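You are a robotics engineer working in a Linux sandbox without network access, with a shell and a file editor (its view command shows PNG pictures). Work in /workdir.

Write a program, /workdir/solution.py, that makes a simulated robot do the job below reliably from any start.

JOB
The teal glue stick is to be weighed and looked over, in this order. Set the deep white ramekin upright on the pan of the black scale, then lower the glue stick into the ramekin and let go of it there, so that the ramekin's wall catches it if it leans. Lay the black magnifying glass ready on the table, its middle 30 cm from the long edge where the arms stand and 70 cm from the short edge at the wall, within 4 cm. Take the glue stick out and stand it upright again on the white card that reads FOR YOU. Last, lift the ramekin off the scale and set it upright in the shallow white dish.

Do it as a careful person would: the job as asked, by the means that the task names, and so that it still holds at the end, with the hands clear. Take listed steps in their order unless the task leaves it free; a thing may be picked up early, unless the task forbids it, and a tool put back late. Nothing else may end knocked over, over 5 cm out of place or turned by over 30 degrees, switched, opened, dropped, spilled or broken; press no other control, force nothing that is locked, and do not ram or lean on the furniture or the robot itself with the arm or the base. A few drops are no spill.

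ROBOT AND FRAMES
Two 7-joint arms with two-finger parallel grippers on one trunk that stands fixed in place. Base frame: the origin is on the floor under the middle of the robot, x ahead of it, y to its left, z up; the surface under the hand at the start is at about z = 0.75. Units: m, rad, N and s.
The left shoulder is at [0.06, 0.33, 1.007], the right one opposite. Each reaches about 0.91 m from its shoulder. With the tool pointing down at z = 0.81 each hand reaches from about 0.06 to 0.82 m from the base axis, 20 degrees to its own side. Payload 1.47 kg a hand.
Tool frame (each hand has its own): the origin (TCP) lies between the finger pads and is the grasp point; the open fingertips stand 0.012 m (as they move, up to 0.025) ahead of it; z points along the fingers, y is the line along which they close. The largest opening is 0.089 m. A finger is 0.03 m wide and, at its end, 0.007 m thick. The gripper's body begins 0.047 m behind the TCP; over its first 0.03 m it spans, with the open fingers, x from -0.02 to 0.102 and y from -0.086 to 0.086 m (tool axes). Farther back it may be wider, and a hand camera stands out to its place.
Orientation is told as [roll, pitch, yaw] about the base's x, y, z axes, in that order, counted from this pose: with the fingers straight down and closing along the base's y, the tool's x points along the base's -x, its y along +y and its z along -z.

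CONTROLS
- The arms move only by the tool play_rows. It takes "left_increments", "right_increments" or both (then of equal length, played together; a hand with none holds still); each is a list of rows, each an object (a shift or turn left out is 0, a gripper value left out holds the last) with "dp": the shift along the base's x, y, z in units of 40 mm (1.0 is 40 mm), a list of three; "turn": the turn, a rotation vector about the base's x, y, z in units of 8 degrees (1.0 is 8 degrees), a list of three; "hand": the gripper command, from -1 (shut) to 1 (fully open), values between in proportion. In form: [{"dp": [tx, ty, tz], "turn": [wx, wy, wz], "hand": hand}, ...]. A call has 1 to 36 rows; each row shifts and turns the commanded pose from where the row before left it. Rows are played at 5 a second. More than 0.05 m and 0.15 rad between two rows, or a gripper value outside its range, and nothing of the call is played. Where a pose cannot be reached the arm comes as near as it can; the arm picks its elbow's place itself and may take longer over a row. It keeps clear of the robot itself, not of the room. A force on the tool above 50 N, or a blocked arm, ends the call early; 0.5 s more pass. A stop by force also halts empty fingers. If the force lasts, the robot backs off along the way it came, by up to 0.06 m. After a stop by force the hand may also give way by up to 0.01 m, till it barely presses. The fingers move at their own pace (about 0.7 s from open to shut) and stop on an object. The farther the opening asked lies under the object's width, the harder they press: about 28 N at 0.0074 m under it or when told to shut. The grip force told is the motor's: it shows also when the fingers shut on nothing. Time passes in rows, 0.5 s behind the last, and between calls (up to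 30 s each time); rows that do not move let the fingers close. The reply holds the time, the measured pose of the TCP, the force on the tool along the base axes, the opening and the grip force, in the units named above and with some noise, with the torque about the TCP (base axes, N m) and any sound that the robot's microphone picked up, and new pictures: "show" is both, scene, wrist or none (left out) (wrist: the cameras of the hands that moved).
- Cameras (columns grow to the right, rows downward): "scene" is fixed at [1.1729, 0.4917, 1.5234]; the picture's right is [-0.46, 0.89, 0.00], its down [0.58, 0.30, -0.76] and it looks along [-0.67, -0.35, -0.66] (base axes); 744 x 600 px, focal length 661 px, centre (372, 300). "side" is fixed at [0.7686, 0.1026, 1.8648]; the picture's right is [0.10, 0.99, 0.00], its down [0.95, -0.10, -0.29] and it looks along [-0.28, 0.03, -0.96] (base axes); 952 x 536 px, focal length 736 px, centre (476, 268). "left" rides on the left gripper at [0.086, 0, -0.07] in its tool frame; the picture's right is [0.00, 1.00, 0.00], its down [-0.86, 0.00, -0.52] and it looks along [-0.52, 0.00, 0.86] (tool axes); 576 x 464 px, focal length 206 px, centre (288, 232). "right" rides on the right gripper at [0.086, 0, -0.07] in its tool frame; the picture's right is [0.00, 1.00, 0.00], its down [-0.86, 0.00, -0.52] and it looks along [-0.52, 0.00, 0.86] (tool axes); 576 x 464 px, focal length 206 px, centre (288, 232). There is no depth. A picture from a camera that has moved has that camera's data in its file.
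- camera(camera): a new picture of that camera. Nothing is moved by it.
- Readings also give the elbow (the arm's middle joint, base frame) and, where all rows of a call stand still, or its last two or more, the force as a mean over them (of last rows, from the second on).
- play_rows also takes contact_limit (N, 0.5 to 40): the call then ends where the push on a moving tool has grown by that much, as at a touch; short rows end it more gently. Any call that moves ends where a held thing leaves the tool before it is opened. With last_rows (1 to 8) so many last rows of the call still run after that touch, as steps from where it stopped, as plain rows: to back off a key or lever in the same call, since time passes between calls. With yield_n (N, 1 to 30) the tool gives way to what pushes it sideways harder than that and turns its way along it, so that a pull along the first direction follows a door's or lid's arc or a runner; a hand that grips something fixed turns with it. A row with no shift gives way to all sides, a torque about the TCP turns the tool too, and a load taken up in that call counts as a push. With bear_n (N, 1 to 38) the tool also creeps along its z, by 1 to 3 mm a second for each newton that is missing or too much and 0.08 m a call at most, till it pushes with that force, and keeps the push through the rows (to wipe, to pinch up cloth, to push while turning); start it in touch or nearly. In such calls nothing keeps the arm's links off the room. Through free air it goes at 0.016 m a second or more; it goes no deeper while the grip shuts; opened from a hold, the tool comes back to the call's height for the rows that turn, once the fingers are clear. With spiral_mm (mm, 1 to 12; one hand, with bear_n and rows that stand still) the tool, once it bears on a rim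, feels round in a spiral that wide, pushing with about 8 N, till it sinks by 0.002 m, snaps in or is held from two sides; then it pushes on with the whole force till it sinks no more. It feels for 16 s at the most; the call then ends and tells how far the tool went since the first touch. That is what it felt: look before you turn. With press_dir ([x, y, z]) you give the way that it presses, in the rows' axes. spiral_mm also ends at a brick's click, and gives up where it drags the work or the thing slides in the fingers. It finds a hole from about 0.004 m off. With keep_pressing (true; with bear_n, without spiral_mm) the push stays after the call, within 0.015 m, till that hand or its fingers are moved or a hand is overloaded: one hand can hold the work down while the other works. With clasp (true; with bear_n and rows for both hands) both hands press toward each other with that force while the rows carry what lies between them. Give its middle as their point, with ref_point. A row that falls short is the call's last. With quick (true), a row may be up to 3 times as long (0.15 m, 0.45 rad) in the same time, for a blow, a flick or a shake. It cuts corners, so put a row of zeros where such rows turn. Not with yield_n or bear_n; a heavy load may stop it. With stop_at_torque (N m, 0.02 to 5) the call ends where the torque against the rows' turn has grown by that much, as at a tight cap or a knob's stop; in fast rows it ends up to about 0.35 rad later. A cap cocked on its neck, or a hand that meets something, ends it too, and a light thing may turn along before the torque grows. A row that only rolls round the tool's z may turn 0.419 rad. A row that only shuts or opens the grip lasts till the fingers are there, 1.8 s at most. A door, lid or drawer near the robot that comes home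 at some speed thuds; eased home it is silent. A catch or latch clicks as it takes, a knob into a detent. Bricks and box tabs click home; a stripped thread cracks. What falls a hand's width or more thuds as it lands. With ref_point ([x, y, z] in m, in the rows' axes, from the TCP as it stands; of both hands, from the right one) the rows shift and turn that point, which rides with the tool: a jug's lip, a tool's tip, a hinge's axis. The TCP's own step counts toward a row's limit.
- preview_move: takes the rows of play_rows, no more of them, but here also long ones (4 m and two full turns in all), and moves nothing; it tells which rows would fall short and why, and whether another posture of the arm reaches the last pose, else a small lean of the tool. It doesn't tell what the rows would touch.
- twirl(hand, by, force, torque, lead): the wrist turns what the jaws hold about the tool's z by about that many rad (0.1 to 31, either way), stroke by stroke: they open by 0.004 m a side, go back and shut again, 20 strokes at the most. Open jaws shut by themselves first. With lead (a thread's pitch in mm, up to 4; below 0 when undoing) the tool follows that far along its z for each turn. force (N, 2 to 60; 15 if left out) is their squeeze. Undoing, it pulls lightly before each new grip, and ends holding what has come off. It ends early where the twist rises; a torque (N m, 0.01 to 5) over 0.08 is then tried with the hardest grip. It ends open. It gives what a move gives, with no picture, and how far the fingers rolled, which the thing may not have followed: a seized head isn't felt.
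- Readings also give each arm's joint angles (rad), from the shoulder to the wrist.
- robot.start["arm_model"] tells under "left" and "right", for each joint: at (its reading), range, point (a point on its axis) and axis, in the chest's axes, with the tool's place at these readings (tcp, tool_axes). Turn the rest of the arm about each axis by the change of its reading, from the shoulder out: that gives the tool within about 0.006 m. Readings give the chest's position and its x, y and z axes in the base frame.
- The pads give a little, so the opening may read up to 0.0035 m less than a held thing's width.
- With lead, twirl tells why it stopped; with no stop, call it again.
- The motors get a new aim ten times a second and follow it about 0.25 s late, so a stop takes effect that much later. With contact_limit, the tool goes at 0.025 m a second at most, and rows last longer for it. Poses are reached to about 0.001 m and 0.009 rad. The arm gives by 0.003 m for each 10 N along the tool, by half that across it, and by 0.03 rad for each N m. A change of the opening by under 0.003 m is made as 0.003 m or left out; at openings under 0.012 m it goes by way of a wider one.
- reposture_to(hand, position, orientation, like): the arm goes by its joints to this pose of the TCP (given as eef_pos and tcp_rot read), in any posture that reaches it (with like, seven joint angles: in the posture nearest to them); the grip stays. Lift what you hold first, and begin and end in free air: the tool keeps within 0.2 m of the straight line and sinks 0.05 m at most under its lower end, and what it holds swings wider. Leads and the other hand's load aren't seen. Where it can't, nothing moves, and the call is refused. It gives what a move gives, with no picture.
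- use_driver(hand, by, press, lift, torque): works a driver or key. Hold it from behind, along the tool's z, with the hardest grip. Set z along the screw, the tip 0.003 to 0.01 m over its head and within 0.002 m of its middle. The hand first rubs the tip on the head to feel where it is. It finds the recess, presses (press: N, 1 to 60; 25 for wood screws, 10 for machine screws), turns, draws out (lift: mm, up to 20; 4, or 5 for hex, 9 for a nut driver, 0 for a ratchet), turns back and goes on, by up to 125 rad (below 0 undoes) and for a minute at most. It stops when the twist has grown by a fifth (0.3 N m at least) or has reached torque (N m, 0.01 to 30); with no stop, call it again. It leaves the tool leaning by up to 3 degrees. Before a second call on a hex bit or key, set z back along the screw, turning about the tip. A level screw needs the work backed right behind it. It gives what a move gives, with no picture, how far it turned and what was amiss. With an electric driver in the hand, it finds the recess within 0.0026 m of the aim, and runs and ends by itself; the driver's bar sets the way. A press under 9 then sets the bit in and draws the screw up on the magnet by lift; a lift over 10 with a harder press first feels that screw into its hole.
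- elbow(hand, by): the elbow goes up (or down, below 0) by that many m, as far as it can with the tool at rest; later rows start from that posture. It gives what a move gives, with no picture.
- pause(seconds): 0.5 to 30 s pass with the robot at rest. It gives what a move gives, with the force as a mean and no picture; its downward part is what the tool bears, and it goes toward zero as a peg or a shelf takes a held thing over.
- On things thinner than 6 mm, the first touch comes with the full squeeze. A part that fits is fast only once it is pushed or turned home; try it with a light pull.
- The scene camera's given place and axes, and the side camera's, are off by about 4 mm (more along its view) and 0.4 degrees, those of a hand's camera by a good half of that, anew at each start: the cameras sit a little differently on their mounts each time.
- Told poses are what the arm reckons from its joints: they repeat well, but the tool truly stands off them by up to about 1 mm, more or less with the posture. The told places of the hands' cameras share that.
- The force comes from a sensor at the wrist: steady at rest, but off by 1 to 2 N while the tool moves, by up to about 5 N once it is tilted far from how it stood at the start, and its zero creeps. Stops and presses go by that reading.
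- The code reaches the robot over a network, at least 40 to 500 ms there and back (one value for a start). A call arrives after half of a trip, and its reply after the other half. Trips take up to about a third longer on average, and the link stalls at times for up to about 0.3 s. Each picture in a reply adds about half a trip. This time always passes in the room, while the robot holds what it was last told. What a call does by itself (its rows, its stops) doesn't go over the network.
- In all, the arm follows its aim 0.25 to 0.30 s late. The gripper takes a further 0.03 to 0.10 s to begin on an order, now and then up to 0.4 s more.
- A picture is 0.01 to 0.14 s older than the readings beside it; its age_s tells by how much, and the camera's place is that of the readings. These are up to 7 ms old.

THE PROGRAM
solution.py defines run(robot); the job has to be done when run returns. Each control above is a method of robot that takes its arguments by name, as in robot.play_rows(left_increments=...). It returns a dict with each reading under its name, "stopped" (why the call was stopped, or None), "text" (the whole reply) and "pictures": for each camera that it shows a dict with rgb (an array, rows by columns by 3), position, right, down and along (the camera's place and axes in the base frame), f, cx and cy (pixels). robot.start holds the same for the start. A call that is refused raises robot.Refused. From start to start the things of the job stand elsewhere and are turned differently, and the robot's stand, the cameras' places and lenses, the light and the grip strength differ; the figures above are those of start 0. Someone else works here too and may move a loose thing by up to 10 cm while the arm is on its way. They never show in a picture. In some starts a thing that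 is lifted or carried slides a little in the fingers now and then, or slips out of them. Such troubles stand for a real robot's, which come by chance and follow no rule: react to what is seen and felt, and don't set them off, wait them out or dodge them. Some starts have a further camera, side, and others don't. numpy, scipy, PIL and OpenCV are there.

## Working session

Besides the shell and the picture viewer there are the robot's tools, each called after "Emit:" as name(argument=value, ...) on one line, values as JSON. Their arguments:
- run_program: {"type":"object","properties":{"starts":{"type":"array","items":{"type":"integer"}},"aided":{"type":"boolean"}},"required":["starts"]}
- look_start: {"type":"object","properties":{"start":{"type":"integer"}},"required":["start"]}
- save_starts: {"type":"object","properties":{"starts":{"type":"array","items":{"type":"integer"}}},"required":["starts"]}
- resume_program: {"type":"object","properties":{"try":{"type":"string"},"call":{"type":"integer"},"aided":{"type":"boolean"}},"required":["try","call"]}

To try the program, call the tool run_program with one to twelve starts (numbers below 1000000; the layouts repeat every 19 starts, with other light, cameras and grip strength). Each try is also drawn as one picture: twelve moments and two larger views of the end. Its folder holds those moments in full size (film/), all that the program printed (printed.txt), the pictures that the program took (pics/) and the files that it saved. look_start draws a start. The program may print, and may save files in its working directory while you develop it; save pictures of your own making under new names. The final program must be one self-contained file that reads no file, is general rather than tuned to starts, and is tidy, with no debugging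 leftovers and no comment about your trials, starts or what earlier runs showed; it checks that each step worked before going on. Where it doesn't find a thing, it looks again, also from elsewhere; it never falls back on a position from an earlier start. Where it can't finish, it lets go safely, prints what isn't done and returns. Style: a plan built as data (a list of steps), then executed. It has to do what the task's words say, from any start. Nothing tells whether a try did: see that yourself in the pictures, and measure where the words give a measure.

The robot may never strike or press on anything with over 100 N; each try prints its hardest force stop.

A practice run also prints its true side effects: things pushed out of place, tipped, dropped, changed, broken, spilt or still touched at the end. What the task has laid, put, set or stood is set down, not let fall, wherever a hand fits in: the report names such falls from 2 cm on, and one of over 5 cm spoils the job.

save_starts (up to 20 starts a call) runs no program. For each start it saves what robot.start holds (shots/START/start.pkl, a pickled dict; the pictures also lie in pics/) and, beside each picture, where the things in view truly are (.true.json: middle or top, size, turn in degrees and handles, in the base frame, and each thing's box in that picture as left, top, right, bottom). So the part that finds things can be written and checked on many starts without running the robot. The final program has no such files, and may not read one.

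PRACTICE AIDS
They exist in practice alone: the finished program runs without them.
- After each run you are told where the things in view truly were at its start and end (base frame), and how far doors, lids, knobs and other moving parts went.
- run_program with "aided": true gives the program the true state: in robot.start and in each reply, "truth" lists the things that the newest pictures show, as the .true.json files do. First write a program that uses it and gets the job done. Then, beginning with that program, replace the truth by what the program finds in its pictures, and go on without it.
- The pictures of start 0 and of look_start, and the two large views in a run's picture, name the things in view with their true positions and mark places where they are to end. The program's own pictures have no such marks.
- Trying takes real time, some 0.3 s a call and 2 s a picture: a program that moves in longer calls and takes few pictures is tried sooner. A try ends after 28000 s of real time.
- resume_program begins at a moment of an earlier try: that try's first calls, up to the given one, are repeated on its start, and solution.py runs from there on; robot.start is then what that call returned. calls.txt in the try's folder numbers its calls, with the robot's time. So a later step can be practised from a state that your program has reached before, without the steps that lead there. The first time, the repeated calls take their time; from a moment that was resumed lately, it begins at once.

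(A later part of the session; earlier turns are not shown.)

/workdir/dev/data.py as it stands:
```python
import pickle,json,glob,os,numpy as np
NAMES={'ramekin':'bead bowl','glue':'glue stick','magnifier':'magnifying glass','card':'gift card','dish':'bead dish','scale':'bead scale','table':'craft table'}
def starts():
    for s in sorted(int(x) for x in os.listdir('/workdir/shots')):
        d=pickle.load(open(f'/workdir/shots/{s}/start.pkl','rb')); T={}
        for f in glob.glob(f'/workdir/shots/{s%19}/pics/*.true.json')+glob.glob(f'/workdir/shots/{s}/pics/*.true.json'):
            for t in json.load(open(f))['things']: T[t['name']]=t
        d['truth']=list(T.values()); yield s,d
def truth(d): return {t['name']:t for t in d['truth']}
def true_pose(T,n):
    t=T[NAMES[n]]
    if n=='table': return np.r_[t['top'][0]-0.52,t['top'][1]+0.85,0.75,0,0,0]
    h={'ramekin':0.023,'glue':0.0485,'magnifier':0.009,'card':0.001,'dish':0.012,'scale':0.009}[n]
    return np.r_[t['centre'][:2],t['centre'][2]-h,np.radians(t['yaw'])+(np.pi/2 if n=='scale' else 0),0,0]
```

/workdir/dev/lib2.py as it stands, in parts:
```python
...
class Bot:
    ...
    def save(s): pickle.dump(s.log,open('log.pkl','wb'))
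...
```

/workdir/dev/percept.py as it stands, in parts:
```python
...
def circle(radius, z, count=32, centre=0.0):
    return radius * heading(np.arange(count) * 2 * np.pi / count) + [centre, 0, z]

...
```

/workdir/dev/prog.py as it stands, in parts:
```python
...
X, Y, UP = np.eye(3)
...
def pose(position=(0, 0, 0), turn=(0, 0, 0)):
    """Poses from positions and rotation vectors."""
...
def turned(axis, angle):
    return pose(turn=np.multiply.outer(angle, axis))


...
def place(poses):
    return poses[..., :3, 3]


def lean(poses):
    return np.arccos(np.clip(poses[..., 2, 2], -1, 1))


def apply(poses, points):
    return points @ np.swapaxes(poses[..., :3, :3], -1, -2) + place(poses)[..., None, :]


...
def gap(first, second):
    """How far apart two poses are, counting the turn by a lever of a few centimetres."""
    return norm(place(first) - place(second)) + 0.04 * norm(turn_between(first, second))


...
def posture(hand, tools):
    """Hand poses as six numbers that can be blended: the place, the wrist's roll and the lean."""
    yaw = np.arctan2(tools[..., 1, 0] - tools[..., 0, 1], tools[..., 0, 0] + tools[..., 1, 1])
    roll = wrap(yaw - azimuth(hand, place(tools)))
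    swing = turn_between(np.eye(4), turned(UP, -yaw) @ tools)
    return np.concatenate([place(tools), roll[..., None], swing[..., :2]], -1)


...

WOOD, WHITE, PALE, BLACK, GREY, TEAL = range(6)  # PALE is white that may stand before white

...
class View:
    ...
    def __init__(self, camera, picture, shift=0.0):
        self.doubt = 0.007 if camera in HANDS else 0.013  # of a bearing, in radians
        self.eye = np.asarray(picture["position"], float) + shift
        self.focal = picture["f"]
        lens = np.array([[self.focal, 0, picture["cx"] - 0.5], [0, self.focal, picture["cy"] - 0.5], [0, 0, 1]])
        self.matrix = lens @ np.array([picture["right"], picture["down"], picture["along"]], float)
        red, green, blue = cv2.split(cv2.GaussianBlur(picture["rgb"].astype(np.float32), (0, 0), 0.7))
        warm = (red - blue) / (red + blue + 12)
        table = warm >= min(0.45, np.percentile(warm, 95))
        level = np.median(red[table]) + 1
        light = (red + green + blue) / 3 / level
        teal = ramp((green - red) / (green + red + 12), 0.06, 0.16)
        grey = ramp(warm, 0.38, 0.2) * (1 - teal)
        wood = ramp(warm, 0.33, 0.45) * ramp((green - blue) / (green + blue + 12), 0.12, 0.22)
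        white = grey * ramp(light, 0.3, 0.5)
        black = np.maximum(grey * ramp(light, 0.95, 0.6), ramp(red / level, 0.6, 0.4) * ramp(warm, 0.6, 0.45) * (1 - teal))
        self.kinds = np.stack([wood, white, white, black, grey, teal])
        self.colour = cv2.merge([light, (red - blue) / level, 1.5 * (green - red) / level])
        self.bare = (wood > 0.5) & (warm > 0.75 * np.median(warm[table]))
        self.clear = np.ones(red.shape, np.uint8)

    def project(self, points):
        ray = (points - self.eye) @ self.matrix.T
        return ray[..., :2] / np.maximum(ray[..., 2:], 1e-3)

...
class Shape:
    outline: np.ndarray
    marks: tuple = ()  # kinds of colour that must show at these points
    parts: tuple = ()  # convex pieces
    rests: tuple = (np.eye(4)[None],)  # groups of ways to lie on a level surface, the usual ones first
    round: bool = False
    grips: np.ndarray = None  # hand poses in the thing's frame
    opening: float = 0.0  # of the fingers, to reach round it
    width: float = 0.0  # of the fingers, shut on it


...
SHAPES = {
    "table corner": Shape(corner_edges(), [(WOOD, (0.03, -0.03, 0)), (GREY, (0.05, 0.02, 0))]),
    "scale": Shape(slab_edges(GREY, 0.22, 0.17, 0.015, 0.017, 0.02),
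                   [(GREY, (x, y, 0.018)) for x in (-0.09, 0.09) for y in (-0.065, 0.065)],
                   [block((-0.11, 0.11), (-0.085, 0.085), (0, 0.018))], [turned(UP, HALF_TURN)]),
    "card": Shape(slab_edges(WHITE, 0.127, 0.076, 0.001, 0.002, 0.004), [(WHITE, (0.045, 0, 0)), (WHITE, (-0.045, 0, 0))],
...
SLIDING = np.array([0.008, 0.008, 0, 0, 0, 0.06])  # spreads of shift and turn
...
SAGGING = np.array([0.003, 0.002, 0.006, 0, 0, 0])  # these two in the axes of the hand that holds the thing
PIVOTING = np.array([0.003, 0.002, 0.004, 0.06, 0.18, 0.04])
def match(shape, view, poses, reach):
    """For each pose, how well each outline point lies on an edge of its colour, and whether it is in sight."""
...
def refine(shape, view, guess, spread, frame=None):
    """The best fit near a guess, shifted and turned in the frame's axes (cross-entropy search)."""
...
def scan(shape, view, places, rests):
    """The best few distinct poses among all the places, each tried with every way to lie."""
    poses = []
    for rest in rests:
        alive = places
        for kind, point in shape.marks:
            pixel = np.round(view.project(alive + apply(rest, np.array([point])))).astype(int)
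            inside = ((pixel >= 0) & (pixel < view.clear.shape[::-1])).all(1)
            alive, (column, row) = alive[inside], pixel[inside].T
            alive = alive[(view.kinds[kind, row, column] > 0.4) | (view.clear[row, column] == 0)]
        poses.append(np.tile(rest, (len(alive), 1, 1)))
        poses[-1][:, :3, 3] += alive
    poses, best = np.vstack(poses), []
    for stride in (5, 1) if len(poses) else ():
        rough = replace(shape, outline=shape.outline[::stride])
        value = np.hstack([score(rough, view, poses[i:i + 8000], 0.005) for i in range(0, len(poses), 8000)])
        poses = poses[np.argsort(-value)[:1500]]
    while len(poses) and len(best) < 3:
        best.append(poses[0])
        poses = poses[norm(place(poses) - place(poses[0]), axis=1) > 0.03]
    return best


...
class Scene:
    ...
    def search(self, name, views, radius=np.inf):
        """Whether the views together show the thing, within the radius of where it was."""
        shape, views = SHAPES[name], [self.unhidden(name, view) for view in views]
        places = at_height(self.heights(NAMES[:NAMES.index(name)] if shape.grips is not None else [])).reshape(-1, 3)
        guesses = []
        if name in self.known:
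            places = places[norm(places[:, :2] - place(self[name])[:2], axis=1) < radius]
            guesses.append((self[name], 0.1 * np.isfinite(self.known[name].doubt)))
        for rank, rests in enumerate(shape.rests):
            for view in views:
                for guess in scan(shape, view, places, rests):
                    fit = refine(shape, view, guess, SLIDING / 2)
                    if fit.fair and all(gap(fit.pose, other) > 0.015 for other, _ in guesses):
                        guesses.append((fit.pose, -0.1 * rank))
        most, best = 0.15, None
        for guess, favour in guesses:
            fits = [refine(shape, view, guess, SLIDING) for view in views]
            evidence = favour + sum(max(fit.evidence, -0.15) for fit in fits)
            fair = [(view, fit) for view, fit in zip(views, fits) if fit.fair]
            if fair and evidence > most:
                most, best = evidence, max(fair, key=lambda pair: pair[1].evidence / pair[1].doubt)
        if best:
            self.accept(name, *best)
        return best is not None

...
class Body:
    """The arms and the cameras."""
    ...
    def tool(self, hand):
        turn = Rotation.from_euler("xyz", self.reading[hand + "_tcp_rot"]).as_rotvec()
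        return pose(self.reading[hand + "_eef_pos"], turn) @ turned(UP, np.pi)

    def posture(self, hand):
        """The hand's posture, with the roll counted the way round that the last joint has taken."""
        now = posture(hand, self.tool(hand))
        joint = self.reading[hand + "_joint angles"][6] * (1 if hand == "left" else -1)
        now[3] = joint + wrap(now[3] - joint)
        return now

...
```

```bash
        views += self.glance(*body.cameras)
        for name in NAMES:
            if not scene.search(name, views):
                self.hunt(name)
        for view in views:
            scene.carve(view, NAMES)

    def find(self, name, view=None):
        """Bring a thing's pose up to date: from the given view, else from all cameras, else from elsewhere."""
        if name == "table corner" or view and self.scene.confirm(name, view):
            return
        views = self.glance(*self.body.cameras)
        if not (self.scene.search(name, views, 0.15) or self.scene.search(name, views)):
            self.hunt(name)

    def hunt(self, name):
        print(f"Looking for the {name} from elsewhere.")
        views = []
        for hand, position, yaw in LOOKOUTS:
            if not self.load or self.load.hand != hand:
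                self.make_room(hand)
                self.travel(hand, pose(position, yaw * UP))
                views += self.glance(hand)
                if self.scene.search(name, views + self.glance(*set(self.body.cameras) - {hand})):
                    return
        raise Impasse(f"the {name} is nowhere to be seen")

    def mind_load(self):
        """Keep track of what is held, and notice when it is gone."""
        if self.load:
            hand, thing = self.load.hand, self.load.thing
            self.scene.suppose(thing, self.body.tool(hand) @ inv(self.load.grip))
            if self.body.opening(hand) < 0.5 * SHAPES[thing].width:
                self.load = None
                self.body.settle(1.5)
                self.withdraw(hand)
                raise Mishap(f"The {thing} slipped out of the fingers.")

    def check_way(self, completed):
        if not completed:
            why = self.body.reading["stopped"]
            self.body.settle(1.0)
            self.mind_load()
            raise Mishap(f"A move was stopped: {why}")
        self.mind_load()

    def travel(self, hand, tool):
        """Move an empty hand to a pose, or a loaded one to above it."""
        body, start, end = self.body, self.body.posture(hand), posture(hand, tool)
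        points = hand_points(body.opening(hand))
        if self.load and self.load.hand == hand:
            points = np.vstack([points, apply(inv(self.load.grip), np.vstack(SHAPES[self.load.thing].parts))])
            way, pace = route(self.scene, hand, start, end, points, [self.load.thing], None), 0.018
        else:
            way, pace = np.vstack([route(self.scene, hand, start, end, points, [], TABLE_Z + 0.18), end]), 0.035
        if way[0, 2] > start[2] + 0.002:
            self.check_way(body.move(hand, way[0], 0.6 * pace))
        self.check_way(body.move(hand, way[1:], pace))

    def withdraw(self, hand):
        self.body.move(hand, posture(hand, raised(self.body.tool(hand), HOVER)), 0.015)

    def rest(self, hand):
        position, yaw = RESTS[hand]
        if gap(self.body.tool(hand), pose(position, yaw * UP)) > 0.02:
            self.travel(hand, pose(position, yaw * UP))

    def make_room(self, hand):
        """Send the other hand to its rest, unless it holds something."""
        if not self.load:
            self.rest(HANDS[1 - HANDS.index(hand)])

    def choose_grasp(self, step):
        """The cheapest hand and grip that can both take the thing and set it down, or None."""
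        options = []
        for hand in HANDS:
            cost, grips = grasps(self.scene, hand, step.thing, self.body.posture(hand))
            rolls = posture(hand, self.scene[step.thing] @ grips)[:, 3]
            more, ends = landings(self.scene, hand, step, grips, rolls)
            for i, (row, tools) in enumerate(zip(more.reshape(len(grips), -1), ends.reshape(len(grips), -1, 4, 4))):
                options.append((cost[i] + row.min(), hand, grips[i], tools[row.argmin()]))
        for cost, hand, grip, end in sorted(options, key=lambda option: option[0])[:10]:
            if cost < UNFIT:
                self.make_room(hand)
                start = self.scene[step.thing] @ grip
                if self.body.reaches(hand, [raised(start, HOVER), start, raised(start, HOVER), raised(end, HOVER), end]):
                    return hand, grip
        return None

    def choose_landing(self, step):
        """The cheapest hand pose that puts the load on the step's spot, or None."""
        hand = self.load.hand
        cost, tools = landings(self.scene, hand, step, self.load.grip[None], self.body.posture(hand)[3])
        for i in np.argsort(cost)[:6]:
            if cost[i] < UNFIT and self.body.reaches(hand, [raised(tools[i], CLEARANCE), tools[i]]):
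                return tools[i]
        return None

    def first_workable(self, choose, step):
        """The step itself, or else a stopover, with what `choose` has chosen for it."""
        for errand in [step, *stopovers(self.scene, step)]:
            choice = choose(errand)
            if choice is not None:
                return errand, choice
        raise Impasse(f"there is no safe way to move the {step.thing}")

    def pick_up(self, step):
        body, scene, thing, shape = self.body, self.scene, step.thing, SHAPES[step.thing]
        if not np.isfinite(scene.known[thing].doubt):
            self.find(thing)
        _, (hand, grip) = self.first_workable(self.choose_grasp, step)
        self.travel(hand, raised(scene[thing] @ grip, HOVER))
        body.fingers(hand, shape.opening)
        for height, allowed in ((HOVER, 0.015), (0.05, 0.008), (0.0, 0.008)):
            before = scene[thing]
            if height and height < HOVER:
                self.check_way(body.move(hand, posture(hand, raised(before @ grip, height)), 0.012))
            elif not height and body.feel(hand, before @ grip, 4):
                self.withdraw(hand)
                raise Mishap(f"The hand met something on its way down to the {thing}.")
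            self.find(thing, *self.glance(hand))
            if gap(before @ grip, scene[thing] @ grip) > allowed:
                if not height:
                    self.withdraw(hand)
                raise Mishap(f"The {thing} is not where it was last seen.")
        body.fingers(hand, 0.0)
        if abs(body.opening(hand) - shape.width) > 0.0045:
            body.fingers(hand, shape.opening)
            self.withdraw(hand)
            raise Mishap(f"The fingers did not close on the {thing} as they should.")
        self.load = Load(hand, thing, inv(scene[thing]) @ body.tool(hand))

    def inspect(self, step):
        """See how the load sits in the fingers, and where its target is."""
        load, shape = self.load, SHAPES[self.load.thing]
        view, = self.glance(load.hand)
        tool = self.body.tool(load.hand)
        fit = loosen(shape, view, refine(shape, view, self.scene[load.thing], SAGGING, tool), PIVOTING, tool)
        if fit.fair:
            load.grip = inv(fit.pose) @ tool
            self.mind_load()
        self.find(step.target, view)

    def set_down(self, step):
        body, scene, hand = self.body, self.scene, self.load.hand
        step, goal = self.first_workable(self.choose_landing, step)
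        self.travel(hand, goal)
        self.inspect(step)
        aim, goal = goal, self.choose_landing(step)
        if goal is None or gap(aim, goal) > 0.025:
            raise Mishap(f"The {step.target} or the {step.thing} has shifted.")
        self.check_way(body.move(hand, posture(hand, raised(goal, place(body.tool(hand) - goal)[2])), 0.008))
        for force in (2, 4):
            body.feel(hand, raised(goal, -0.012), force)
            self.inspect(step)
            if place(scene[step.thing])[2] < scene.spot(step)[2] + 0.008:
                break
        if not scene.holds(step):
            raise Mishap(f"The {step.thing} did not come down on its spot.")
        self.let_go()
        view, = self.glance(hand)
        self.find(step.thing, view)
        self.find(step.target, view)

    def let_go(self):
        hand, shape, self.load = self.load.hand, SHAPES[self.load.thing], None
        self.body.fingers(hand, shape.opening)
        self.withdraw(hand)

    def perform(self, step):
        for _ in range(ATTEMPTS):
            try:
                if not self.load:
                    self.pick_up(step)
                self.set_down(step)
                if self.scene.holds(step):
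                    return
            except Mishap as mishap:
                print(mishap)
        raise Impasse("the step did not succeed")

    def still_holds(self, step):
        self.find(step.thing)
        self.find(step.target)
        return self.scene.holds(step)

    def stand_back(self):
        """Put down what is held and take both hands away."""
        if self.load:
            hand = self.load.hand
            self.body.feel(hand, raised(self.body.tool(hand), TABLE_Z - place(self.body.tool(hand))[2]), 2)
            self.let_go()
        for hand in HANDS:
            self.rest(hand)


def run(robot):
    worker, to_do = Worker(robot), list(PLAN)
    try:
        worker.survey()
        while to_do:
            worker.perform(to_do[0])
            print("Done:", to_do.pop(0).text)
        worker.stand_back()
        for step in {step.thing: step for step in PLAN}.values():
            to_do = [step]
            if not worker.still_holds(step):
                worker.perform(step)
                worker.stand_back()
        print("The job is done.")
    except (Impasse, Mishap, robot.Refused) as reason:
        print(f"Stopping: {reason}. Not done:", "; ".join(step.text for step in to_do))
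        worker.stand_back()
EOF
cd /workdir && cat > dev/o1.py <<'EOF'
import sys,time; sys.path.insert(0,'/workdir/dev')
import prog as P; from prog import *
import data
np.set_printoptions(precision=2,suppress=True,linewidth=200)
TN={'table corner':'table','scale':'scale','card':'card','dish':'dish','ramekin':'ramekin','magnifying glass':'magnifier','glue stick':'glue'}
class Fake:
    def __init__(s,d): s.start=d
def tpose(T,n):
    v=data.true_pose(T,TN[n]); return pose(v[:3],v[3]*UP)
if __name__=='__main__':
  for s,d in data.starts():
    if s not in [int(a) for a in sys.argv[2:]]: continue
    b=Body(Fake(d)); sc=Scene(); T=data.truth(d)
    views=[b.view(c,p) for c,p in d['pictures'].items() if c!=sys.argv[1]]
    out=[]
    for n in NAMES:
        t=time.time(); ok=sc.search(n,views); t=time.time()-t
        out.append(f"{n[:4]} {norm(place(sc[n])-place(tpose(T,n)))*1000:.0f}mm q{sc.known[n].quality:.2f} l{lean(sc[n]):.1f} {t:.1f}s" if ok else f'{n[:4]} NONE')
    print(s,' | '.join(out),flush=True)
EOF
python dev/o1.py none 0 1 2
```

```text
0 tabl 931mm q0.71 l0.0 0.6s | scal 0mm q0.70 l0.0 2.7s | card 0mm q0.92 l0.0 2.7s | dish 1mm q0.92 l0.0 0.4s | rame 4mm q0.67 l0.0 0.5s | magn 2mm q0.61 l0.0 7.6s | glue 1mm q0.88 l0.0 8.3s
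1 tabl 936mm q0.70 l0.0 0.4s | scal 2mm q0.67 l0.0 2.7s | card 3mm q0.91 l0.0 3.7s | dish 2mm q0.91 l0.0 0.5s | rame 4mm q0.62 l0.0 0.5s | magn 6mm q0.62 l0.0 8.6s | glue 3mm q0.69 l0.0 9.9s
2 tabl 4mm q0.73 l0.0 0.6s | scal 3mm q0.73 l0.0 3.3s | card 2mm q0.95 l0.0 4.0s | dish 1mm q0.93 l0.0 0.5s | rame 7mm q0.64 l0.0 0.6s | magn 2mm q0.64 l0.0 8.9s | glue 2mm q0.87 l0.0 9.6s
```

```bash
cd /workdir && python - <<'EOF'
import re
s=open('dev/prog.py').read()
s=s.replace("WOOD, WHITE, PALE, BLACK, GREY, TEAL = range(6)","WOOD, NO_WOOD, WHITE, PALE, BLACK, GREY, TEAL = range(7)")
s=s.replace("np.stack([wood, white, white, black, grey, teal])","np.stack([wood, 1 - wood, white, white, black, grey, teal])")
s=s.replace("""[(WOOD, (0.03, -0.03, 0)), (GREY, (0.05, 0.02, 0))]),""","""[(WOOD, (0.03, -0.03, 0))] + [(NO_WOOD, (0.05, y, 0)) for y in np.arange(0.02, 0.4, 0.04)]),""")
old=s[s.index("        alive = places\n"):s.index("        poses.append(np.tile(rest")]
new='''        alive = places
        for index, (kind, point) in enumerate(shape.marks):
            pixel = np.round(view.project(alive + apply(rest, np.array([point])))).astype(int)
            column, row = np.clip(pixel, 0, np.subtract(view.clear.shape[::-1], 1)).T
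            seen = (pixel[:, 0] == column) & (pixel[:, 1] == row) & (view.clear[row, column] > 0)
            alive = alive[np.where(seen, view.kinds[kind, row, column] > 0.4, index > 0)]
'''
s=s.replace(old,new)
s=s.replace("marks: tuple = ()  # kinds of colour that must show at these points","marks: tuple = ()  # kinds of colour at these points; the first has to be in sight")
old=s[s.index("        guesses = []\n        if name in self.known"):s.index("        if best:\n            self.accept")]
new='''        guesses = []
        if name in self.known:
            places = places[norm(places[:, :2] - place(self[name])[:2], axis=1) < radius]
            guesses.append((self[name], 0.1 * np.isfinite(self.known[name].doubt)))
        most, best, tried = 0.15, None, 0
        for rank, rests in enumerate(shape.rests):
            for view in views if most < 0.8 else ():
                for guess in scan(shape, view, places, rests):
                    fit = refine(shape, view, guess, SLIDING / 2)
                    if fit.fair and all(gap(fit.pose, other) > 0.015 for other, _ in guesses):
                        guesses.append((fit.pose, -0.1 * rank))
            for guess, favour in guesses[tried:]:
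                fits = [refine(shape, view, guess, SLIDING) for view in views]
                evidence = favour + sum(max(fit.evidence, -0.15) for fit in fits)
                fair = [(view, fit) for view, fit in zip(views, fits) if fit.fair]
                if fair and evidence > most:
                    most, best = evidence, max(fair, key=lambda pair: pair[1].evidence / pair[1].doubt)
            tried = len(guesses)
'''
s=s.replace(old,new)
open('dev/prog.py','w').write(s)
EOF
cat > dev/harness.py <<'EOF'
import sys,time,pickle,traceback; sys.path.insert(0,'/workdir/dev')
import numpy as np, cv2
import prog as P
from prog import *
from scipy.spatial.transform import Rotation
TN={'ramekin':'bead bowl','glue stick':'glue stick','magnifying glass':'magnifying glass','card':'gift card','dish':'bead dish','scale':'bead scale','table corner':'craft table'}
HH={'ramekin':0.023,'glue stick':0.0485,'magnifying glass':0.009,'card':0.001,'dish':0.012,'scale':0.009}
np.set_printoptions(precision=3,suppress=True,linewidth=200)
class Proxy:
    def __init__(s,robot,opts):
        s.r=robot; s.Refused=robot.Refused; s.start=dict(robot.start); s.opts=opts; s.truth={}; s.t=0; s.f=open('trace.txt','w'); s.n=0; s.peak=0
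        if opts.get('noside'): s.start['pictures']={k:v for k,v in s.start['pictures'].items() if k!='side'}
        s.calls=[('start',{},s.start)]; s.note(s.start)
    def say(s,*a): print(f'[{s.t:.0f}|{s.n}]',*a,file=s.f,flush=True)
    def note(s,r):
        s.t=r.get('time_s',s.t)
        for t in r.get('truth') or []: s.truth[t['name']]=t
    def __getattr__(s,name):
        def call(**k):
            r=getattr(s.r,name)(**k); s.n+=1; s.note(r); s.calls.append((name,k,r))
            if name=='play_rows':
                h='left' if 'left_increments' in k else 'right'
                s.say(' rows',h,len(k[h+'_increments']),np.array(r[h+'_eef_pos']),'w',r[h+'_gripper_width'],'F',r[h+'_wrist_force'],'q',np.round(r[h+'_joint angles'],1).tolist(),(r['stopped'] or '')[:45],*[l[:70] for l in r['text'].split('\n') if 'reach' in l])
            if name=='preview_move' and 'short' in r['text']: s.say(' preview',r['text'][:200])
            return r
        return call
    def err(s,name,p):
        t=s.truth.get(TN[name])
        if not t: return ''
        if name=='table corner': return f"err {np.round((place(p)-[t['top'][0]-0.52,t['top'][1]+0.85,0.75])*1000)} yaw {np.arctan2(p[1,0],p[0,0]):.3f}"
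        return f"err {np.round((apply(p,HH[name]*UP[None])[0]-t['centre'])*1000)} lean {np.degrees(lean(p)):.0f}/{t['tilt']}"
def instrument(px):
    def wrapm(cls,name,after):
        f=getattr(cls,name)
        def g(self,*a,**k):
            t=time.process_time(); r=f(self,*a,**k); after(self,r,time.process_time()-t,*a); return r
        setattr(cls,name,g)
    def tell(sc,n):
        k=sc.known.get(n); return '' if k is None else f"{place(k.pose)} q{k.quality:.2f} s{k.seen:.2f} d{k.doubt*1000:.1f} {px.err(n,k.pose)}"
    wrapm(Scene,'confirm',lambda sc,r,t,n,*a: px.say('confirm',n,r,tell(sc,n)))
    wrapm(Scene,'search',lambda sc,r,t,n,*a: px.say('SEARCH',n,a[1:],r,tell(sc,n),f'{t:.1f}s'))
    wrapm(Worker,'inspect',lambda w,r,t,st: px.say('in hand',st.thing,np.round(place(w.load.grip)*1000),px.err(st.thing,w.scene[st.thing])))
    wrapm(Worker,'choose_grasp',lambda w,r,t,st: px.say('GRASP',st.text,None if r is None else (r[0],posture(r[0],w.scene[st.thing]@r[1])),f'{t:.1f}s'))
    wrapm(Worker,'choose_landing',lambda w,r,t,st: px.say('landing',None if r is None else posture(w.load.hand,r),f'{t:.1f}s'))
    def keep(w,r,t,*a): px.maps.append(w.scene.clutter.copy())
    px.maps=[]; wrapm(Worker,'survey',keep); wrapm(Worker,'perform',keep)
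    def pr(*a):
        px.say('>>',*a)
        if not str(a[0]).startswith('Done'): print(f'[{px.t:.0f}]',*a)
    P.print=pr
def run(robot,hook=None,**opts):
    px=Proxy(robot,opts); instrument(px)
    if hook: hook(px)
    try: P.run(px)
    except Exception: print(traceback.format_exc()[-1200:])
    finally:
        pickle.dump((px.calls,px.maps),open('log.pkl','wb'))
EOF
cat > solution.py <<'EOF'
import sys; sys.path.insert(0,'/workdir/dev')
import harness
def run(robot): harness.run(robot)
EOF
df -h /workdir | tail -1; python dev/o1.py none 0 1 2 3
```

```text
/dev/vda        252G  2.2G   79G   3% /
0 tabl 2mm q0.76 l0.0 0.3s | scal 0mm q0.70 l0.0 1.9s | card 0mm q0.92 l0.0 2.0s | dish 1mm q0.92 l0.0 0.3s | rame 4mm q0.67 l0.0 0.4s | magn 2mm q0.61 l0.0 4.7s | glue 1mm q0.88 l0.0 0.3s
1 tabl 558mm q0.62 l0.0 0.5s | scal 2mm q0.67 l0.0 1.7s | card 3mm q0.91 l0.0 2.2s | dish 2mm q0.91 l0.0 0.3s | rame 4mm q0.62 l0.0 0.4s | magn 6mm q0.62 l0.0 4.5s | glue 3mm q0.69 l0.0 0.3s
2 tabl 4mm q0.73 l0.0 0.5s | scal 3mm q0.73 l0.0 2.6s | card 2mm q0.95 l0.0 2.8s | dish 1mm q0.93 l0.0 0.4s | rame 7mm q0.64 l0.0 0.6s | magn 2mm q0.64 l0.0 6.0s | glue 2mm q0.87 l0.0 0.2s
3 tabl 5mm q0.72 l0.0 0.6s | scal 1mm q0.64 l0.0 2.0s | card 3mm q0.88 l0.0 2.3s | dish 3mm q0.88 l0.0 0.3s | rame 2mm q0.62 l0.0 0.5s | magn 3mm q0.61 l0.0 4.7s | glue 2mm q0.85 l0.0 0.3s
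```

Emit:
run_program(starts=[0], aided=true)

```text
start 0: the program ran to its end; ended at 324 s after 371 calls; force stops 0; side effects: none; picture: runs/008_start0/film.png
truly, at the start (base frame, m): bead bowl middle [0.687, 0.251, 0.773], turned -135.0 degrees; bead scale pan top [0.578, 0.04, 0.768], turned -90.0 degrees; glue stick middle [0.496, 0.212, 0.798], turned 109.0 degrees; magnifying glass middle [0.515, 0.493, 0.759], turned 52.0 degrees; craft table top [0.92, 0.04, 0.75], turned 90.0 degrees; gift card middle [0.563, -0.307, 0.751], turned 136.0 degrees; dish top [0.575, -0.134, 0.758], turned -97.0 degrees; bead scale tare button middle [0.474, -0.015, 0.769], slid to -0.0 (shut 0.0, open 0.002); bead dish middle [0.575, -0.134, 0.762], turned -97.0 degrees; bead scale middle [0.56, 0.04, 0.759], turned -90.0 degrees; rubber stamp middle [0.68, -0.19, 0.786], turned -90.0 degrees; ink pad middle [0.74, -0.09, 0.757], turned 90.0 degrees; press lever middle [0.858, 0.47, 0.94], turned to -0.0 degrees (shut 0.0, open 62.0); start key of the curing box middle [0.755, 0.625, 0.849], slid to -0.0 (shut 0.0, open 0.002); green travel loom middle [0.678, -0.298, 0.765], turned 178.0 degrees; finished badge middle [0.795, 0.36, 0.754], turned -80.0 degrees
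truly, at the end (base frame, m): bead bowl middle [0.568, 0.007, 0.791], turned -161.0 degrees; bead scale pan top [0.578, 0.04, 0.768], turned -90.0 degrees; glue stick middle [0.562, 0.015, 0.811], turned -4.0 degrees; magnifying glass middle [0.705, 0.192, 0.759], turned -15.0 degrees; craft table top [0.92, 0.04, 0.75], turned 90.0 degrees; gift card middle [0.563, -0.307, 0.751], turned 136.0 degrees; dish top [0.575, -0.134, 0.758], turned -97.0 degrees; green travel loom middle [0.678, -0.298, 0.765], turned 178.0 degrees
truly, parts that move: bead scale tare button slides from 0 (shut) to 2 (open) mm: -0 at the start, -0 to -0 on the way, -0 at the end; press lever turns from 0 (shut) to 62 (open) degrees: -0 at the start, -0 to -0 on the way, -0 at the end; start key of the curing box slides from 0 (shut) to 2 (open) mm: -0 at the start, -0 to -0 on the way, -0 at the end; press ram slides from 0 (shut) to 22 (open) mm: 0 at the start, 0 to 0 on the way, 0 at the end; curing drawer slides from 0 (shut) to 115 (open) mm: 0 at the start, 0 to 0 on the way, 0 at the end; sliding die slides from 0 (shut) to 100 (open) mm: 0 at the start, 0 to 0 on the way, 0 at the end; bead box lid turns from 0 (shut) to 186 (open) degrees: 186 at the start, 186 to 186 on the way, 186 at the end; ink pad lid turns from 0 (shut) to 180 (open) degrees: 180 at the start, 180 to 180 on the way, 180 at the end
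[90] The ramekin or the glue stick has shifted.
[105] The glue stick did not come down on its spot.
[118] The glue stick did not come down on its spot.
[167] The ramekin or the glue stick has shifted.
[184] The glue stick did not come down on its spot.
[200] The glue stick did not come down on its spot.
[214] The glue stick did not come down on its spot.
[228] The glue stick did not come down on its spot.
[242] The glue stick did not come down on its spot.
[256] The glue stick did not come down on its spot.
[316] Stopping: there is no safe way to move the glue stick. Not done: stand the glue stick on the card; set the ramekin in the dish
```

```bash
cd /workdir && head -100 runs/008_start0/trace.txt | cut -c1-190
```

```text
[8|1]  rows right 36 [ 0.371 -0.38   1.048] w 0.0888 F [0.1, 0.2, 0.3] q [-0.4, -0.6, 0.2, 2.3, 0.1, 1.4, 1.2] 
[10|2]  rows right 5 [ 0.361 -0.418  1.052] w 0.0888 F [0.1, 0.0, 0.6] q [-0.6, -0.6, 0.2, 2.3, 0.1, 1.4, 1.7] 
[17|3]  rows left 32 [0.5   0.55  1.019] w 0.0888 F [0.0, 0.0, 0.0] q [-1.2, 0.1, 0.7, 1.8, -0.0, 1.3, -0.4] 
[18|8] SEARCH table corner () True [0.401 0.893 0.75 ] q0.74 s1.00 d3.6 err [1. 3. 0.] yaw 0.002 0.7s
[18|8] SEARCH scale () True [0.56 0.04 0.75] q0.70 s0.90 d2.9 err [ 0. -0.  0.] lean 0/0 4.2s
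[18|8] SEARCH card () True [ 0.563 -0.307  0.75 ] q0.92 s1.00 d3.1 err [0. 0. 0.] lean 0/0 3.9s
[18|8] SEARCH dish () True [ 0.576 -0.134  0.75 ] q0.92 s1.00 d2.8 err [1. 0. 0.] lean 0/0 0.6s
[18|8] SEARCH ramekin () True [0.689 0.254 0.75 ] q0.67 s0.78 d4.1 err [2. 3. 0.] lean 0/0 0.7s
[18|8] SEARCH magnifying glass () True [0.516 0.493 0.75 ] q0.64 s1.00 d2.5 err [1. 0. 0.] lean 0/0 10.0s
[18|8] SEARCH glue stick () True [0.497 0.213 0.75 ] q0.88 s1.00 d3.4 err [1. 1. 0.] lean 0/0 0.8s
[18|9] GRASP set the ramekin on the pan of the scale ('left', array([ 0.662,  0.226,  0.793, -0.615,  0.06 ,  0.   ])) 0.3s
[43|10]  rows left 12 [0.661 0.226 0.873] w 0.0888 F [-0.1, 0.5, 0.2] q [-0.4, 0.7, 0.8, 1.6, -0.6, 1.1, -0.2] 
[44|11]  rows left 1 [0.661 0.226 0.873] w 0.0335 F [0.0, 0.3, -0.1] q [-0.4, 0.7, 0.8, 1.6, -0.6, 1.1, -0.2] 
[45|13] confirm ramekin True [0.688 0.252 0.75 ] q0.81 s0.87 d1.5 err [1. 1. 0.] lean 0/0
[46|14]  rows left 3 [0.661 0.225 0.843] w 0.0335 F [0.0, 0.1, 0.1] q [-0.4, 0.7, 0.8, 1.6, -0.7, 1.1, -0.2] 
[48|16] confirm ramekin True [0.688 0.25  0.754] q0.86 s0.82 d1.3 err [ 1. -1.  4.] lean 1/0
[51|17]  rows left 12 [0.66  0.222 0.797] w 0.0335 F [-0.2, 0.6, -0.2] q [-0.4, 0.8, 0.8, 1.6, -0.7, 1.0, -0.2] 
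[52|19] confirm ramekin True [0.688 0.251 0.754] q0.84 s0.70 d1.1 err [ 1. -0.  4.] lean 1/0
[53|20]  rows left 1 [0.661 0.223 0.797] w 0.0085 F [-0.4, 0.5, 0.0] q [-0.4, 0.8, 0.8, 1.6, -0.7, 1.0, -0.2] 
[53|21] landing [ 0.54   0.03   0.811 -0.75   0.061 -0.006] 0.0s
[54|22]  rows left 3 [0.66  0.223 0.829] w 0.0085 F [0.2, 0.3, -2.0] q [-0.4, 0.8, 0.8, 1.6, -0.7, 1.0, -0.2] 
[58|23]  rows left 14 [0.54  0.029 0.846] w 0.0085 F [0.2, 0.3, -2.0] q [-0.3, 0.7, 1.0, 1.8, -0.7, 1.0, -0.3] 
[59|25] confirm scale True [0.562 0.04  0.75 ] q0.83 s0.62 d1.3 err [ 2. -0.  0.] lean 0/0
[59|25] in hand ramekin [-29. -29.  43.] err [ 1. -1.  3.] lean 0/1
[59|26] landing [ 0.54   0.03   0.811 -0.75   0.061 -0.006] 0.0s
[60|27]  rows left 1 [0.54  0.029 0.846] w 0.0085 F [0.0, 0.2, -2.1] q [-0.3, 0.7, 1.0, 1.8, -0.7, 1.0, -0.3] 
[63|28]  rows left 12 [0.54  0.03  0.815] w 0.0085 F [0.1, -0.1, -1.9] q [-0.2, 0.7, 0.9, 1.8, -0.8, 1.0, -0.2] stopped in row 10 (left hand): the force on t
[64|30] confirm scale True [0.564 0.041 0.75 ] q0.67 s0.62 d1.2 err [4. 1. 0.] lean 0/0
[64|30] in hand ramekin [-30. -29.  43.] err [ 1. -1.  3.] lean 0/1
[65|31]  rows left 1 [0.54  0.03  0.815] w 0.0341 F [0.0, 0.0, -0.1] q [-0.2, 0.7, 0.9, 1.8, -0.8, 1.0, -0.2] 
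[67|32]  rows left 6 [0.54  0.03  0.895] w 0.0341 F [-0.1, 0.1, -0.2] q [-0.3, 0.6, 1.0, 1.8, -0.6, 1.1, -0.3] 
[68|34] confirm ramekin True [0.581 0.039 0.772] q0.86 s0.87 d1.5 err [ 2. -1.  4.] lean 0/0
[68|34] confirm scale True [0.561 0.04  0.75 ] q0.84 s0.85 d1.7 err [1. 0. 0.] lean 0/0
[68|34] >> Done: set the ramekin on the pan of the scale
[68|35] GRASP lower the glue stick into the ramekin ('left', array([ 0.497,  0.213,  0.828, -0.785,  0.   ,  0.   ])) 0.3s
[70|36]  rows left 1 [0.54  0.029 0.897] w 0.0341 F [0.0, 0.1, -0.2] q [-0.3, 0.6, 1.1, 1.8, -0.6, 1.1, -0.3] 
[72|37]  rows left 6 [0.497 0.212 0.908] w 0.0341 F [-0.1, 0.1, 0.1] q [-1.2, 0.2, 1.5, 2.2, -0.3, 1.0, -0.6] 
[74|38]  rows left 1 [0.497 0.212 0.907] w 0.0549 F [-0.2, 0.1, 0.0] q [-1.2, 0.2, 1.5, 2.2, -0.3, 1.0, -0.6] 
[75|40] confirm glue stick True [0.496 0.213 0.75 ] q0.84 s1.00 d1.7 err [0. 1. 0.] lean 0/0
[76|41]  rows left 3 [0.496 0.213 0.878] w 0.0549 F [-0.1, -0.1, 0.1] q [-1.1, 0.3, 1.4, 2.2, -0.3, 0.9, -0.5] 
[77|43] confirm glue stick True [0.497 0.212 0.75 ] q0.86 s1.00 d1.5 err [1. 0. 0.] lean 0/0
[81|44]  rows left 13 [0.498 0.212 0.827] w 0.0549 F [-0.2, 0.1, 0.0] q [-0.9, 0.4, 1.1, 2.3, -0.5, 0.8, -0.4] 
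[82|46] confirm glue stick True [0.497 0.212 0.75 ] q0.87 s0.86 d1.2 err [1. 0. 0.] lean 0/0
[83|47]  rows left 1 [0.498 0.212 0.827] w 0.0248 F [-0.1, 0.0, 0.0] q [-0.9, 0.4, 1.1, 2.3, -0.5, 0.8, -0.4] 
[83|48] landing [ 0.582  0.039  0.857 -0.803  0.002 -0.002] 0.0s
[85|49]  rows left 4 [0.497 0.212 0.862] w 0.0248 F [0.1, 0.3, -0.5] q [-1.0, 0.3, 1.3, 2.2, -0.4, 0.8, -0.5] 
[89|50]  rows left 17 [0.582 0.038 0.919] w 0.0248 F [0.0, 0.3, -0.4] q [-0.2, 0.7, 1.0, 1.5, -0.6, 1.3, -0.4] 
[90|52] confirm ramekin True [0.581 0.039 0.772] q0.88 s0.65 d1.7 err [ 2. -1.  4.] lean 0/0
[90|52] in hand glue stick [-1.  4. 76.] err [  2. -22.  12.] lean 40/1
[90|53] landing [ 0.584  0.042  0.855 -1.595  0.067  0.692] 0.0s
[90|53] >> The ramekin or the glue stick has shifted.
[90|54] landing [ 0.584  0.042  0.855 -1.595  0.067  0.692] 0.0s
[91|55]  rows left 1 [0.582 0.038 0.925] w 0.0248 F [-0.1, 0.0, -0.6] q [-0.2, 0.7, 1.0, 1.5, -0.6, 1.3, -0.4] 
[95|56]  rows left 15 [0.584 0.041 0.927] w 0.0248 F [1.7, 2.2, -1.1] q [0.1, 0.7, 0.9, 1.5, -1.2, 1.5, -0.9] 
[96|58] confirm ramekin True [0.58  0.039 0.772] q0.84 s0.83 d1.3 err [ 1. -1.  4.] lean 0/0
[96|58] in hand glue stick [-1.  4. 76.] err [-15. -18.  -4.] lean 0/40
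[96|59] landing [ 0.583  0.041  0.855 -1.594  0.067  0.692] 0.0s
[97|60]  rows left 1 [0.583 0.042 0.927] w 0.0248 F [2.1, 2.1, -1.4] q [0.1, 0.7, 0.9, 1.5, -1.2, 1.6, -0.9] 
[100|61]  rows left 21 [0.584 0.042 0.88 ] w 0.0248 F [2.0, 2.5, -1.8] q [0.2, 0.7, 0.8, 1.6, -1.2, 1.5, -0.8] stopped in row 14 (left hand): the force on t
[101|63] confirm ramekin True [0.577 0.034 0.772] q0.78 s0.90 d1.0 err [ 1. -2.  4.] lean 0/0
[101|63] in hand glue stick [ 2. -2. 77.] err [-10. -14.  -5.] lean 0/40
[104|64]  rows left 10 [0.583 0.04  0.846] w 0.0248 F [2.4, 2.2, -0.1] q [0.2, 0.8, 0.8, 1.6, -1.2, 1.4, -0.8] stopped in row 10 (left hand): the force on t
[105|66] confirm ramekin True [0.561 0.013 0.772] q0.77 s0.83 d0.8 err [ 1. -2.  4.] lean 0/0
[105|66] in hand glue stick [ 2. -2. 77.] err [-10. -14.  -5.] lean 0/40
[105|66] >> The glue stick did not come down on its spot.
[105|67] landing [ 0.559  0.011  0.857 -1.792  0.067  0.692] 0.0s
[108|68]  rows left 8 [0.583 0.041 0.931] w 0.0248 F [2.3, 2.0, -1.4] q [0.2, 0.7, 0.8, 1.5, -1.1, 1.5, -0.9] 
[109|69]  rows left 4 [0.559 0.011 0.928] w 0.0248 F [2.6, 1.8, -1.3] q [0.1, 0.6, 0.9, 1.7, -1.2, 1.4, -1.0] 
[110|71] confirm ramekin True [0.561 0.013 0.772] q0.77 s0.83 d0.8 err [ 1. -2.  4.] lean 0/0
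[110|71] in hand glue stick [ 2. -2. 77.] err [-13. -11.  -6.] lean 0/40
[110|72] landing [ 0.559  0.011  0.857 -1.792  0.067  0.692] 0.0s
[111|73]  rows left 1 [0.559 0.011 0.928] w 0.0248 F [2.4, 1.7, -1.3] q [0.1, 0.6, 0.9, 1.7, -1.2, 1.4, -1.0] 
[115|74]  rows left 21 [0.559 0.011 0.881] w 0.0248 F [1.8, 1.6, -1.0] q [0.1, 0.6, 0.9, 1.7, -1.2, 1.3, -0.9] stopped in row 14 (left hand): the force on t
[116|76] confirm ramekin True [0.561 0.014 0.772] q0.78 s0.87 d1.1 err [ 0. -1.  4.] lean 0/0
[116|76] in hand glue stick [ 2. -2. 77.] err [-13. -11.  -5.] lean 0/40
[117|77]  rows left 10 [0.558 0.01  0.88 ] w 0.0248 F [2.0, 2.1, -1.7] q [0.1, 0.6, 0.9, 1.7, -1.2, 1.3, -0.9] stopped in row 3 (left hand): the force on th
[118|79] confirm ramekin True [0.565 0.016 0.772] q0.77 s0.85 d1.1 err [-0. -1.  4.] lean 0/0
[118|79] in hand glue stick [  7. -13.  78.] err [ -7. -12.  -9.] lean 17/40
[118|79] >> The glue stick did not come down on its spot.
[118|80] landing [ 0.554  0.006  0.858 -1.836 -0.079  0.964] 0.0s
[120|81]  rows left 5 [0.559 0.011 0.933] w 0.0248 F [2.0, 2.0, -1.7] q [0.1, 0.6, 0.9, 1.7, -1.2, 1.4, -1.0] 
[122|82]  rows left 5 [0.554 0.006 0.93 ] w 0.0248 F [3.0, 2.7, -1.6] q [0.3, 0.7, 0.8, 1.6, -1.3, 1.6, -1.0] 
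[123|84] confirm ramekin True [0.564 0.015 0.772] q0.83 s0.72 d1.2 err [-1. -2.  4.] lean 0/0
[123|84] in hand glue stick [  7. -13.  78.] err [ -6.  -8. -12.] lean 0/55
[123|85] landing [ 0.553  0.005  0.858 -1.835 -0.079  0.964] 0.0s
[124|86]  rows left 1 [0.553 0.006 0.93 ] w 0.0248 F [2.8, 2.7, -1.6] q [0.4, 0.7, 0.8, 1.6, -1.3, 1.6, -1.0] 
[128|87]  rows left 22 [0.553 0.006 0.869] w 0.0248 F [2.9, 2.7, -1.3] q [0.4, 0.8, 0.7, 1.6, -1.4, 1.6, -0.9] stopped in row 18 (left hand): the force on t
[129|89] confirm ramekin False [0.564 0.015 0.772] q0.83 s0.72 d1.2 err [-1. -2.  4.] lean 0/0
[131|94] SEARCH ramekin (0.15,) True [0.564 0.015 0.772] q0.83 s0.72 d1.2 err [-1. -2.  4.] lean 0/0 0.3s
[131|94] in hand glue stick [  7. -13.  78.] err [ -6.  -8. -12.] lean 0/56
[133|95]  rows left 6 [0.553 0.005 0.868] w 0.0248 F [2.7, 2.5, -1.7] q [0.4, 0.8, 0.7, 1.6, -1.4, 1.6, -0.9] stopped in row 3 (left hand): the force on th
[134|97] confirm ramekin False [0.564 0.015 0.772] q0.83 s0.72 d1.2 err [-1. -2.  4.] lean 0/0
[135|102] SEARCH ramekin (0.15,) True [0.564 0.015 0.772] q0.83 s0.72 d1.2 err [-1. -2.  4.] lean 0/0 0.3s
[135|102] in hand glue stick [  7. -13.  78.] err [ -6.  -8. -12.] lean 0/58
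[137|103]  rows left 1 [0.553 0.005 0.868] w 0.0543 F [3.0, 2.5, -1.1] q [0.4, 0.8, 0.7, 1.6, -1.4, 1.6, -0.9] 
[139|104]  rows left 6 [0.552 0.005 0.948] w 0.0543 F [3.0, 2.5, -1.5] q [0.4, 0.6, 0.8, 1.6, -1.3, 1.6, -1.0] 
[140|106] confirm glue stick False [0.564 0.015 0.79 ] q0.00 s0.00 dinf err [-27.  10.  13.] lean 0/90
[141|111] SEARCH glue stick (0.15,) True [0.622 0.038 0.83 ] q0.79 s1.00 d1.4 err [-2. -3.  5.] lean 89/90 1.0s
[141|111] confirm ramekin True [0.564 0.015 0.772] q0.82 s0.43 d1.3 err [-1. -2.  4.] lean 0/0
[141|112] GRASP lower the glue stick into the ramekin ('left', array([ 0.569, -0.019,  0.849, -1.726,  0.   ,  0.749])) 0.2s
```

View /workdir/runs/008_start0/film.png

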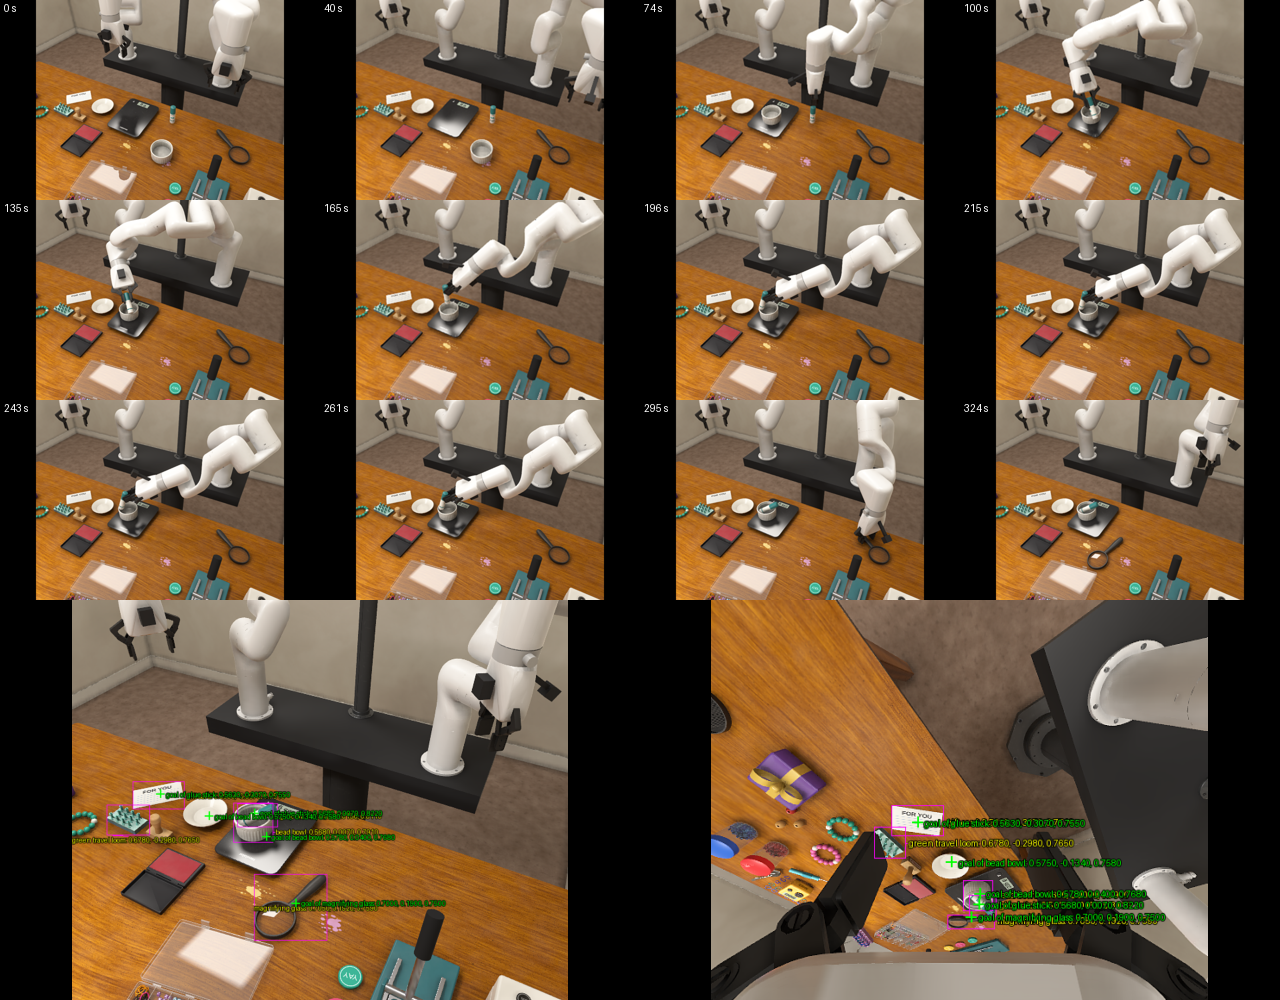

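```bash
cd /workdir && cat > dev/rp.py <<'EOF'
import sys,pickle,time; sys.path.insert(0,'/workdir/dev')
import prog as P; from prog import *
from harness import TN,HH
from PIL import Image
np.set_printoptions(precision=3,suppress=True,linewidth=200)
class Fake:
    def __init__(s,d): s.start=d
class Log:
    def __init__(s,run):
        s.calls,s.maps=pickle.load(open(f'/workdir/runs/{run}/log.pkl','rb')); s.body=Body(Fake(s.calls[0][2]))
    def at(s,i):
        s.body.reading=next(s.calls[j][2] for j in range(i,-1,-1) if 'left_eef_pos' in s.calls[j][2])
        (c,p),=s.calls[i][2]['pictures'].items(); s.rgb=p['rgb']; s.cam=c
        s.truth={t['name']:t for j in range(i+1) for t in s.calls[j][2].get('truth') or []}
        return s.body.view(c,p)
    def true(s,n):
        t=s.truth[TN[n]]; return pose(np.array(t['centre'])-HH[n]*UP,(np.radians(t['yaw'])+(np.pi/2 if n=='scale' else 0))*UP)
def overlay(shape,view,p,rgb,size=330,pad=1.5):
    F=p[:3,:3]; eye=F.T@(view.eye-place(p))
    if shape.round:
        S=turned(UP,np.arctan2(eye[1],eye[0]))[:3,:3]; F=F@S; eye=S.T@eye
    o=shape.outline; front=(o[:,12:15]@eye>(o[:,:3]*o[:,12:15]).sum(1))[:,None]
    uv=view.project(np.where(front,o[:,:3],o[:,6:9])@F.T+place(p)); g,seen=match(shape,view,p[None],0.002)
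    uv=np.clip(uv,-100,1000); c=(uv.min(0)+uv.max(0))/2; w=(uv.max(0)-uv.min(0)).max()*pad; K=size/w
    A=np.array([[K,0,size/2-K*c[0]],[0,K,size/2-K*c[1]]]); im=cv2.warpAffine(rgb,A,(size,size),flags=cv2.INTER_CUBIC)
    for q,a,b in zip(uv,g[0],seen[0]): cv2.circle(im,tuple(np.round(A@np.r_[q,1]).astype(int).tolist()),2,((0,255,0) if a>0.4 else (255,0,0)) if b else (0,0,255),-1)
    return im
def sheet(ims,cols,out='/workdir/dev/t.png'):
    ims=list(ims)
    while len(ims)%cols: ims.append(0*ims[0])
    Image.fromarray(np.vstack([np.hstack(ims[i:i+cols]) for i in range(0,len(ims),cols)])).save(out)
EOF
cat > /tmp/a.py <<'EOF'
import sys; sys.path.insert(0,'/workdir/dev')
from rp import *
L=Log('008_start0'); S=SHAPES['glue stick']; ims=[]
for i in (46,52):
    v=L.at(i); tool=L.body.tool('left'); t=L.true('glue stick')
    a=refine(S,v,t,SAGGING,tool); b=refine(S,v,a.pose,PIVOTING,tool)
    print(a.quality,a.seen,place(a.pose)-place(t),b.quality,b.seen,lean(b.pose))
    ims+=[overlay(S,v,a.pose,L.rgb,pad=2),overlay(S,v,b.pose,L.rgb,pad=2)]
sheet(ims,4)
m=[cv2.applyColorMap(np.uint8((x-0.75)/0.12*255),cv2.COLORMAP_JET)[...,::-1].transpose(1,0,2) for x in (L.maps[0],L.maps[-1])]
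Image.fromarray(cv2.resize(np.vstack(m),None,fx=3,fy=3,interpolation=0)).save('/workdir/dev/t2.png')
EOF
python /tmp/a.py
```

```text
0.870635280224284 0.8627450980392157 [ 0.001 -0.     0.001] 0.8727028922387201 0.8627450980392157 0.0021271449636743383
0.5512577435244684 0.45098039215686275 [-0.     0.     0.002] 0.6566182017326354 0.5098039215686274 0.6834824246540947
```

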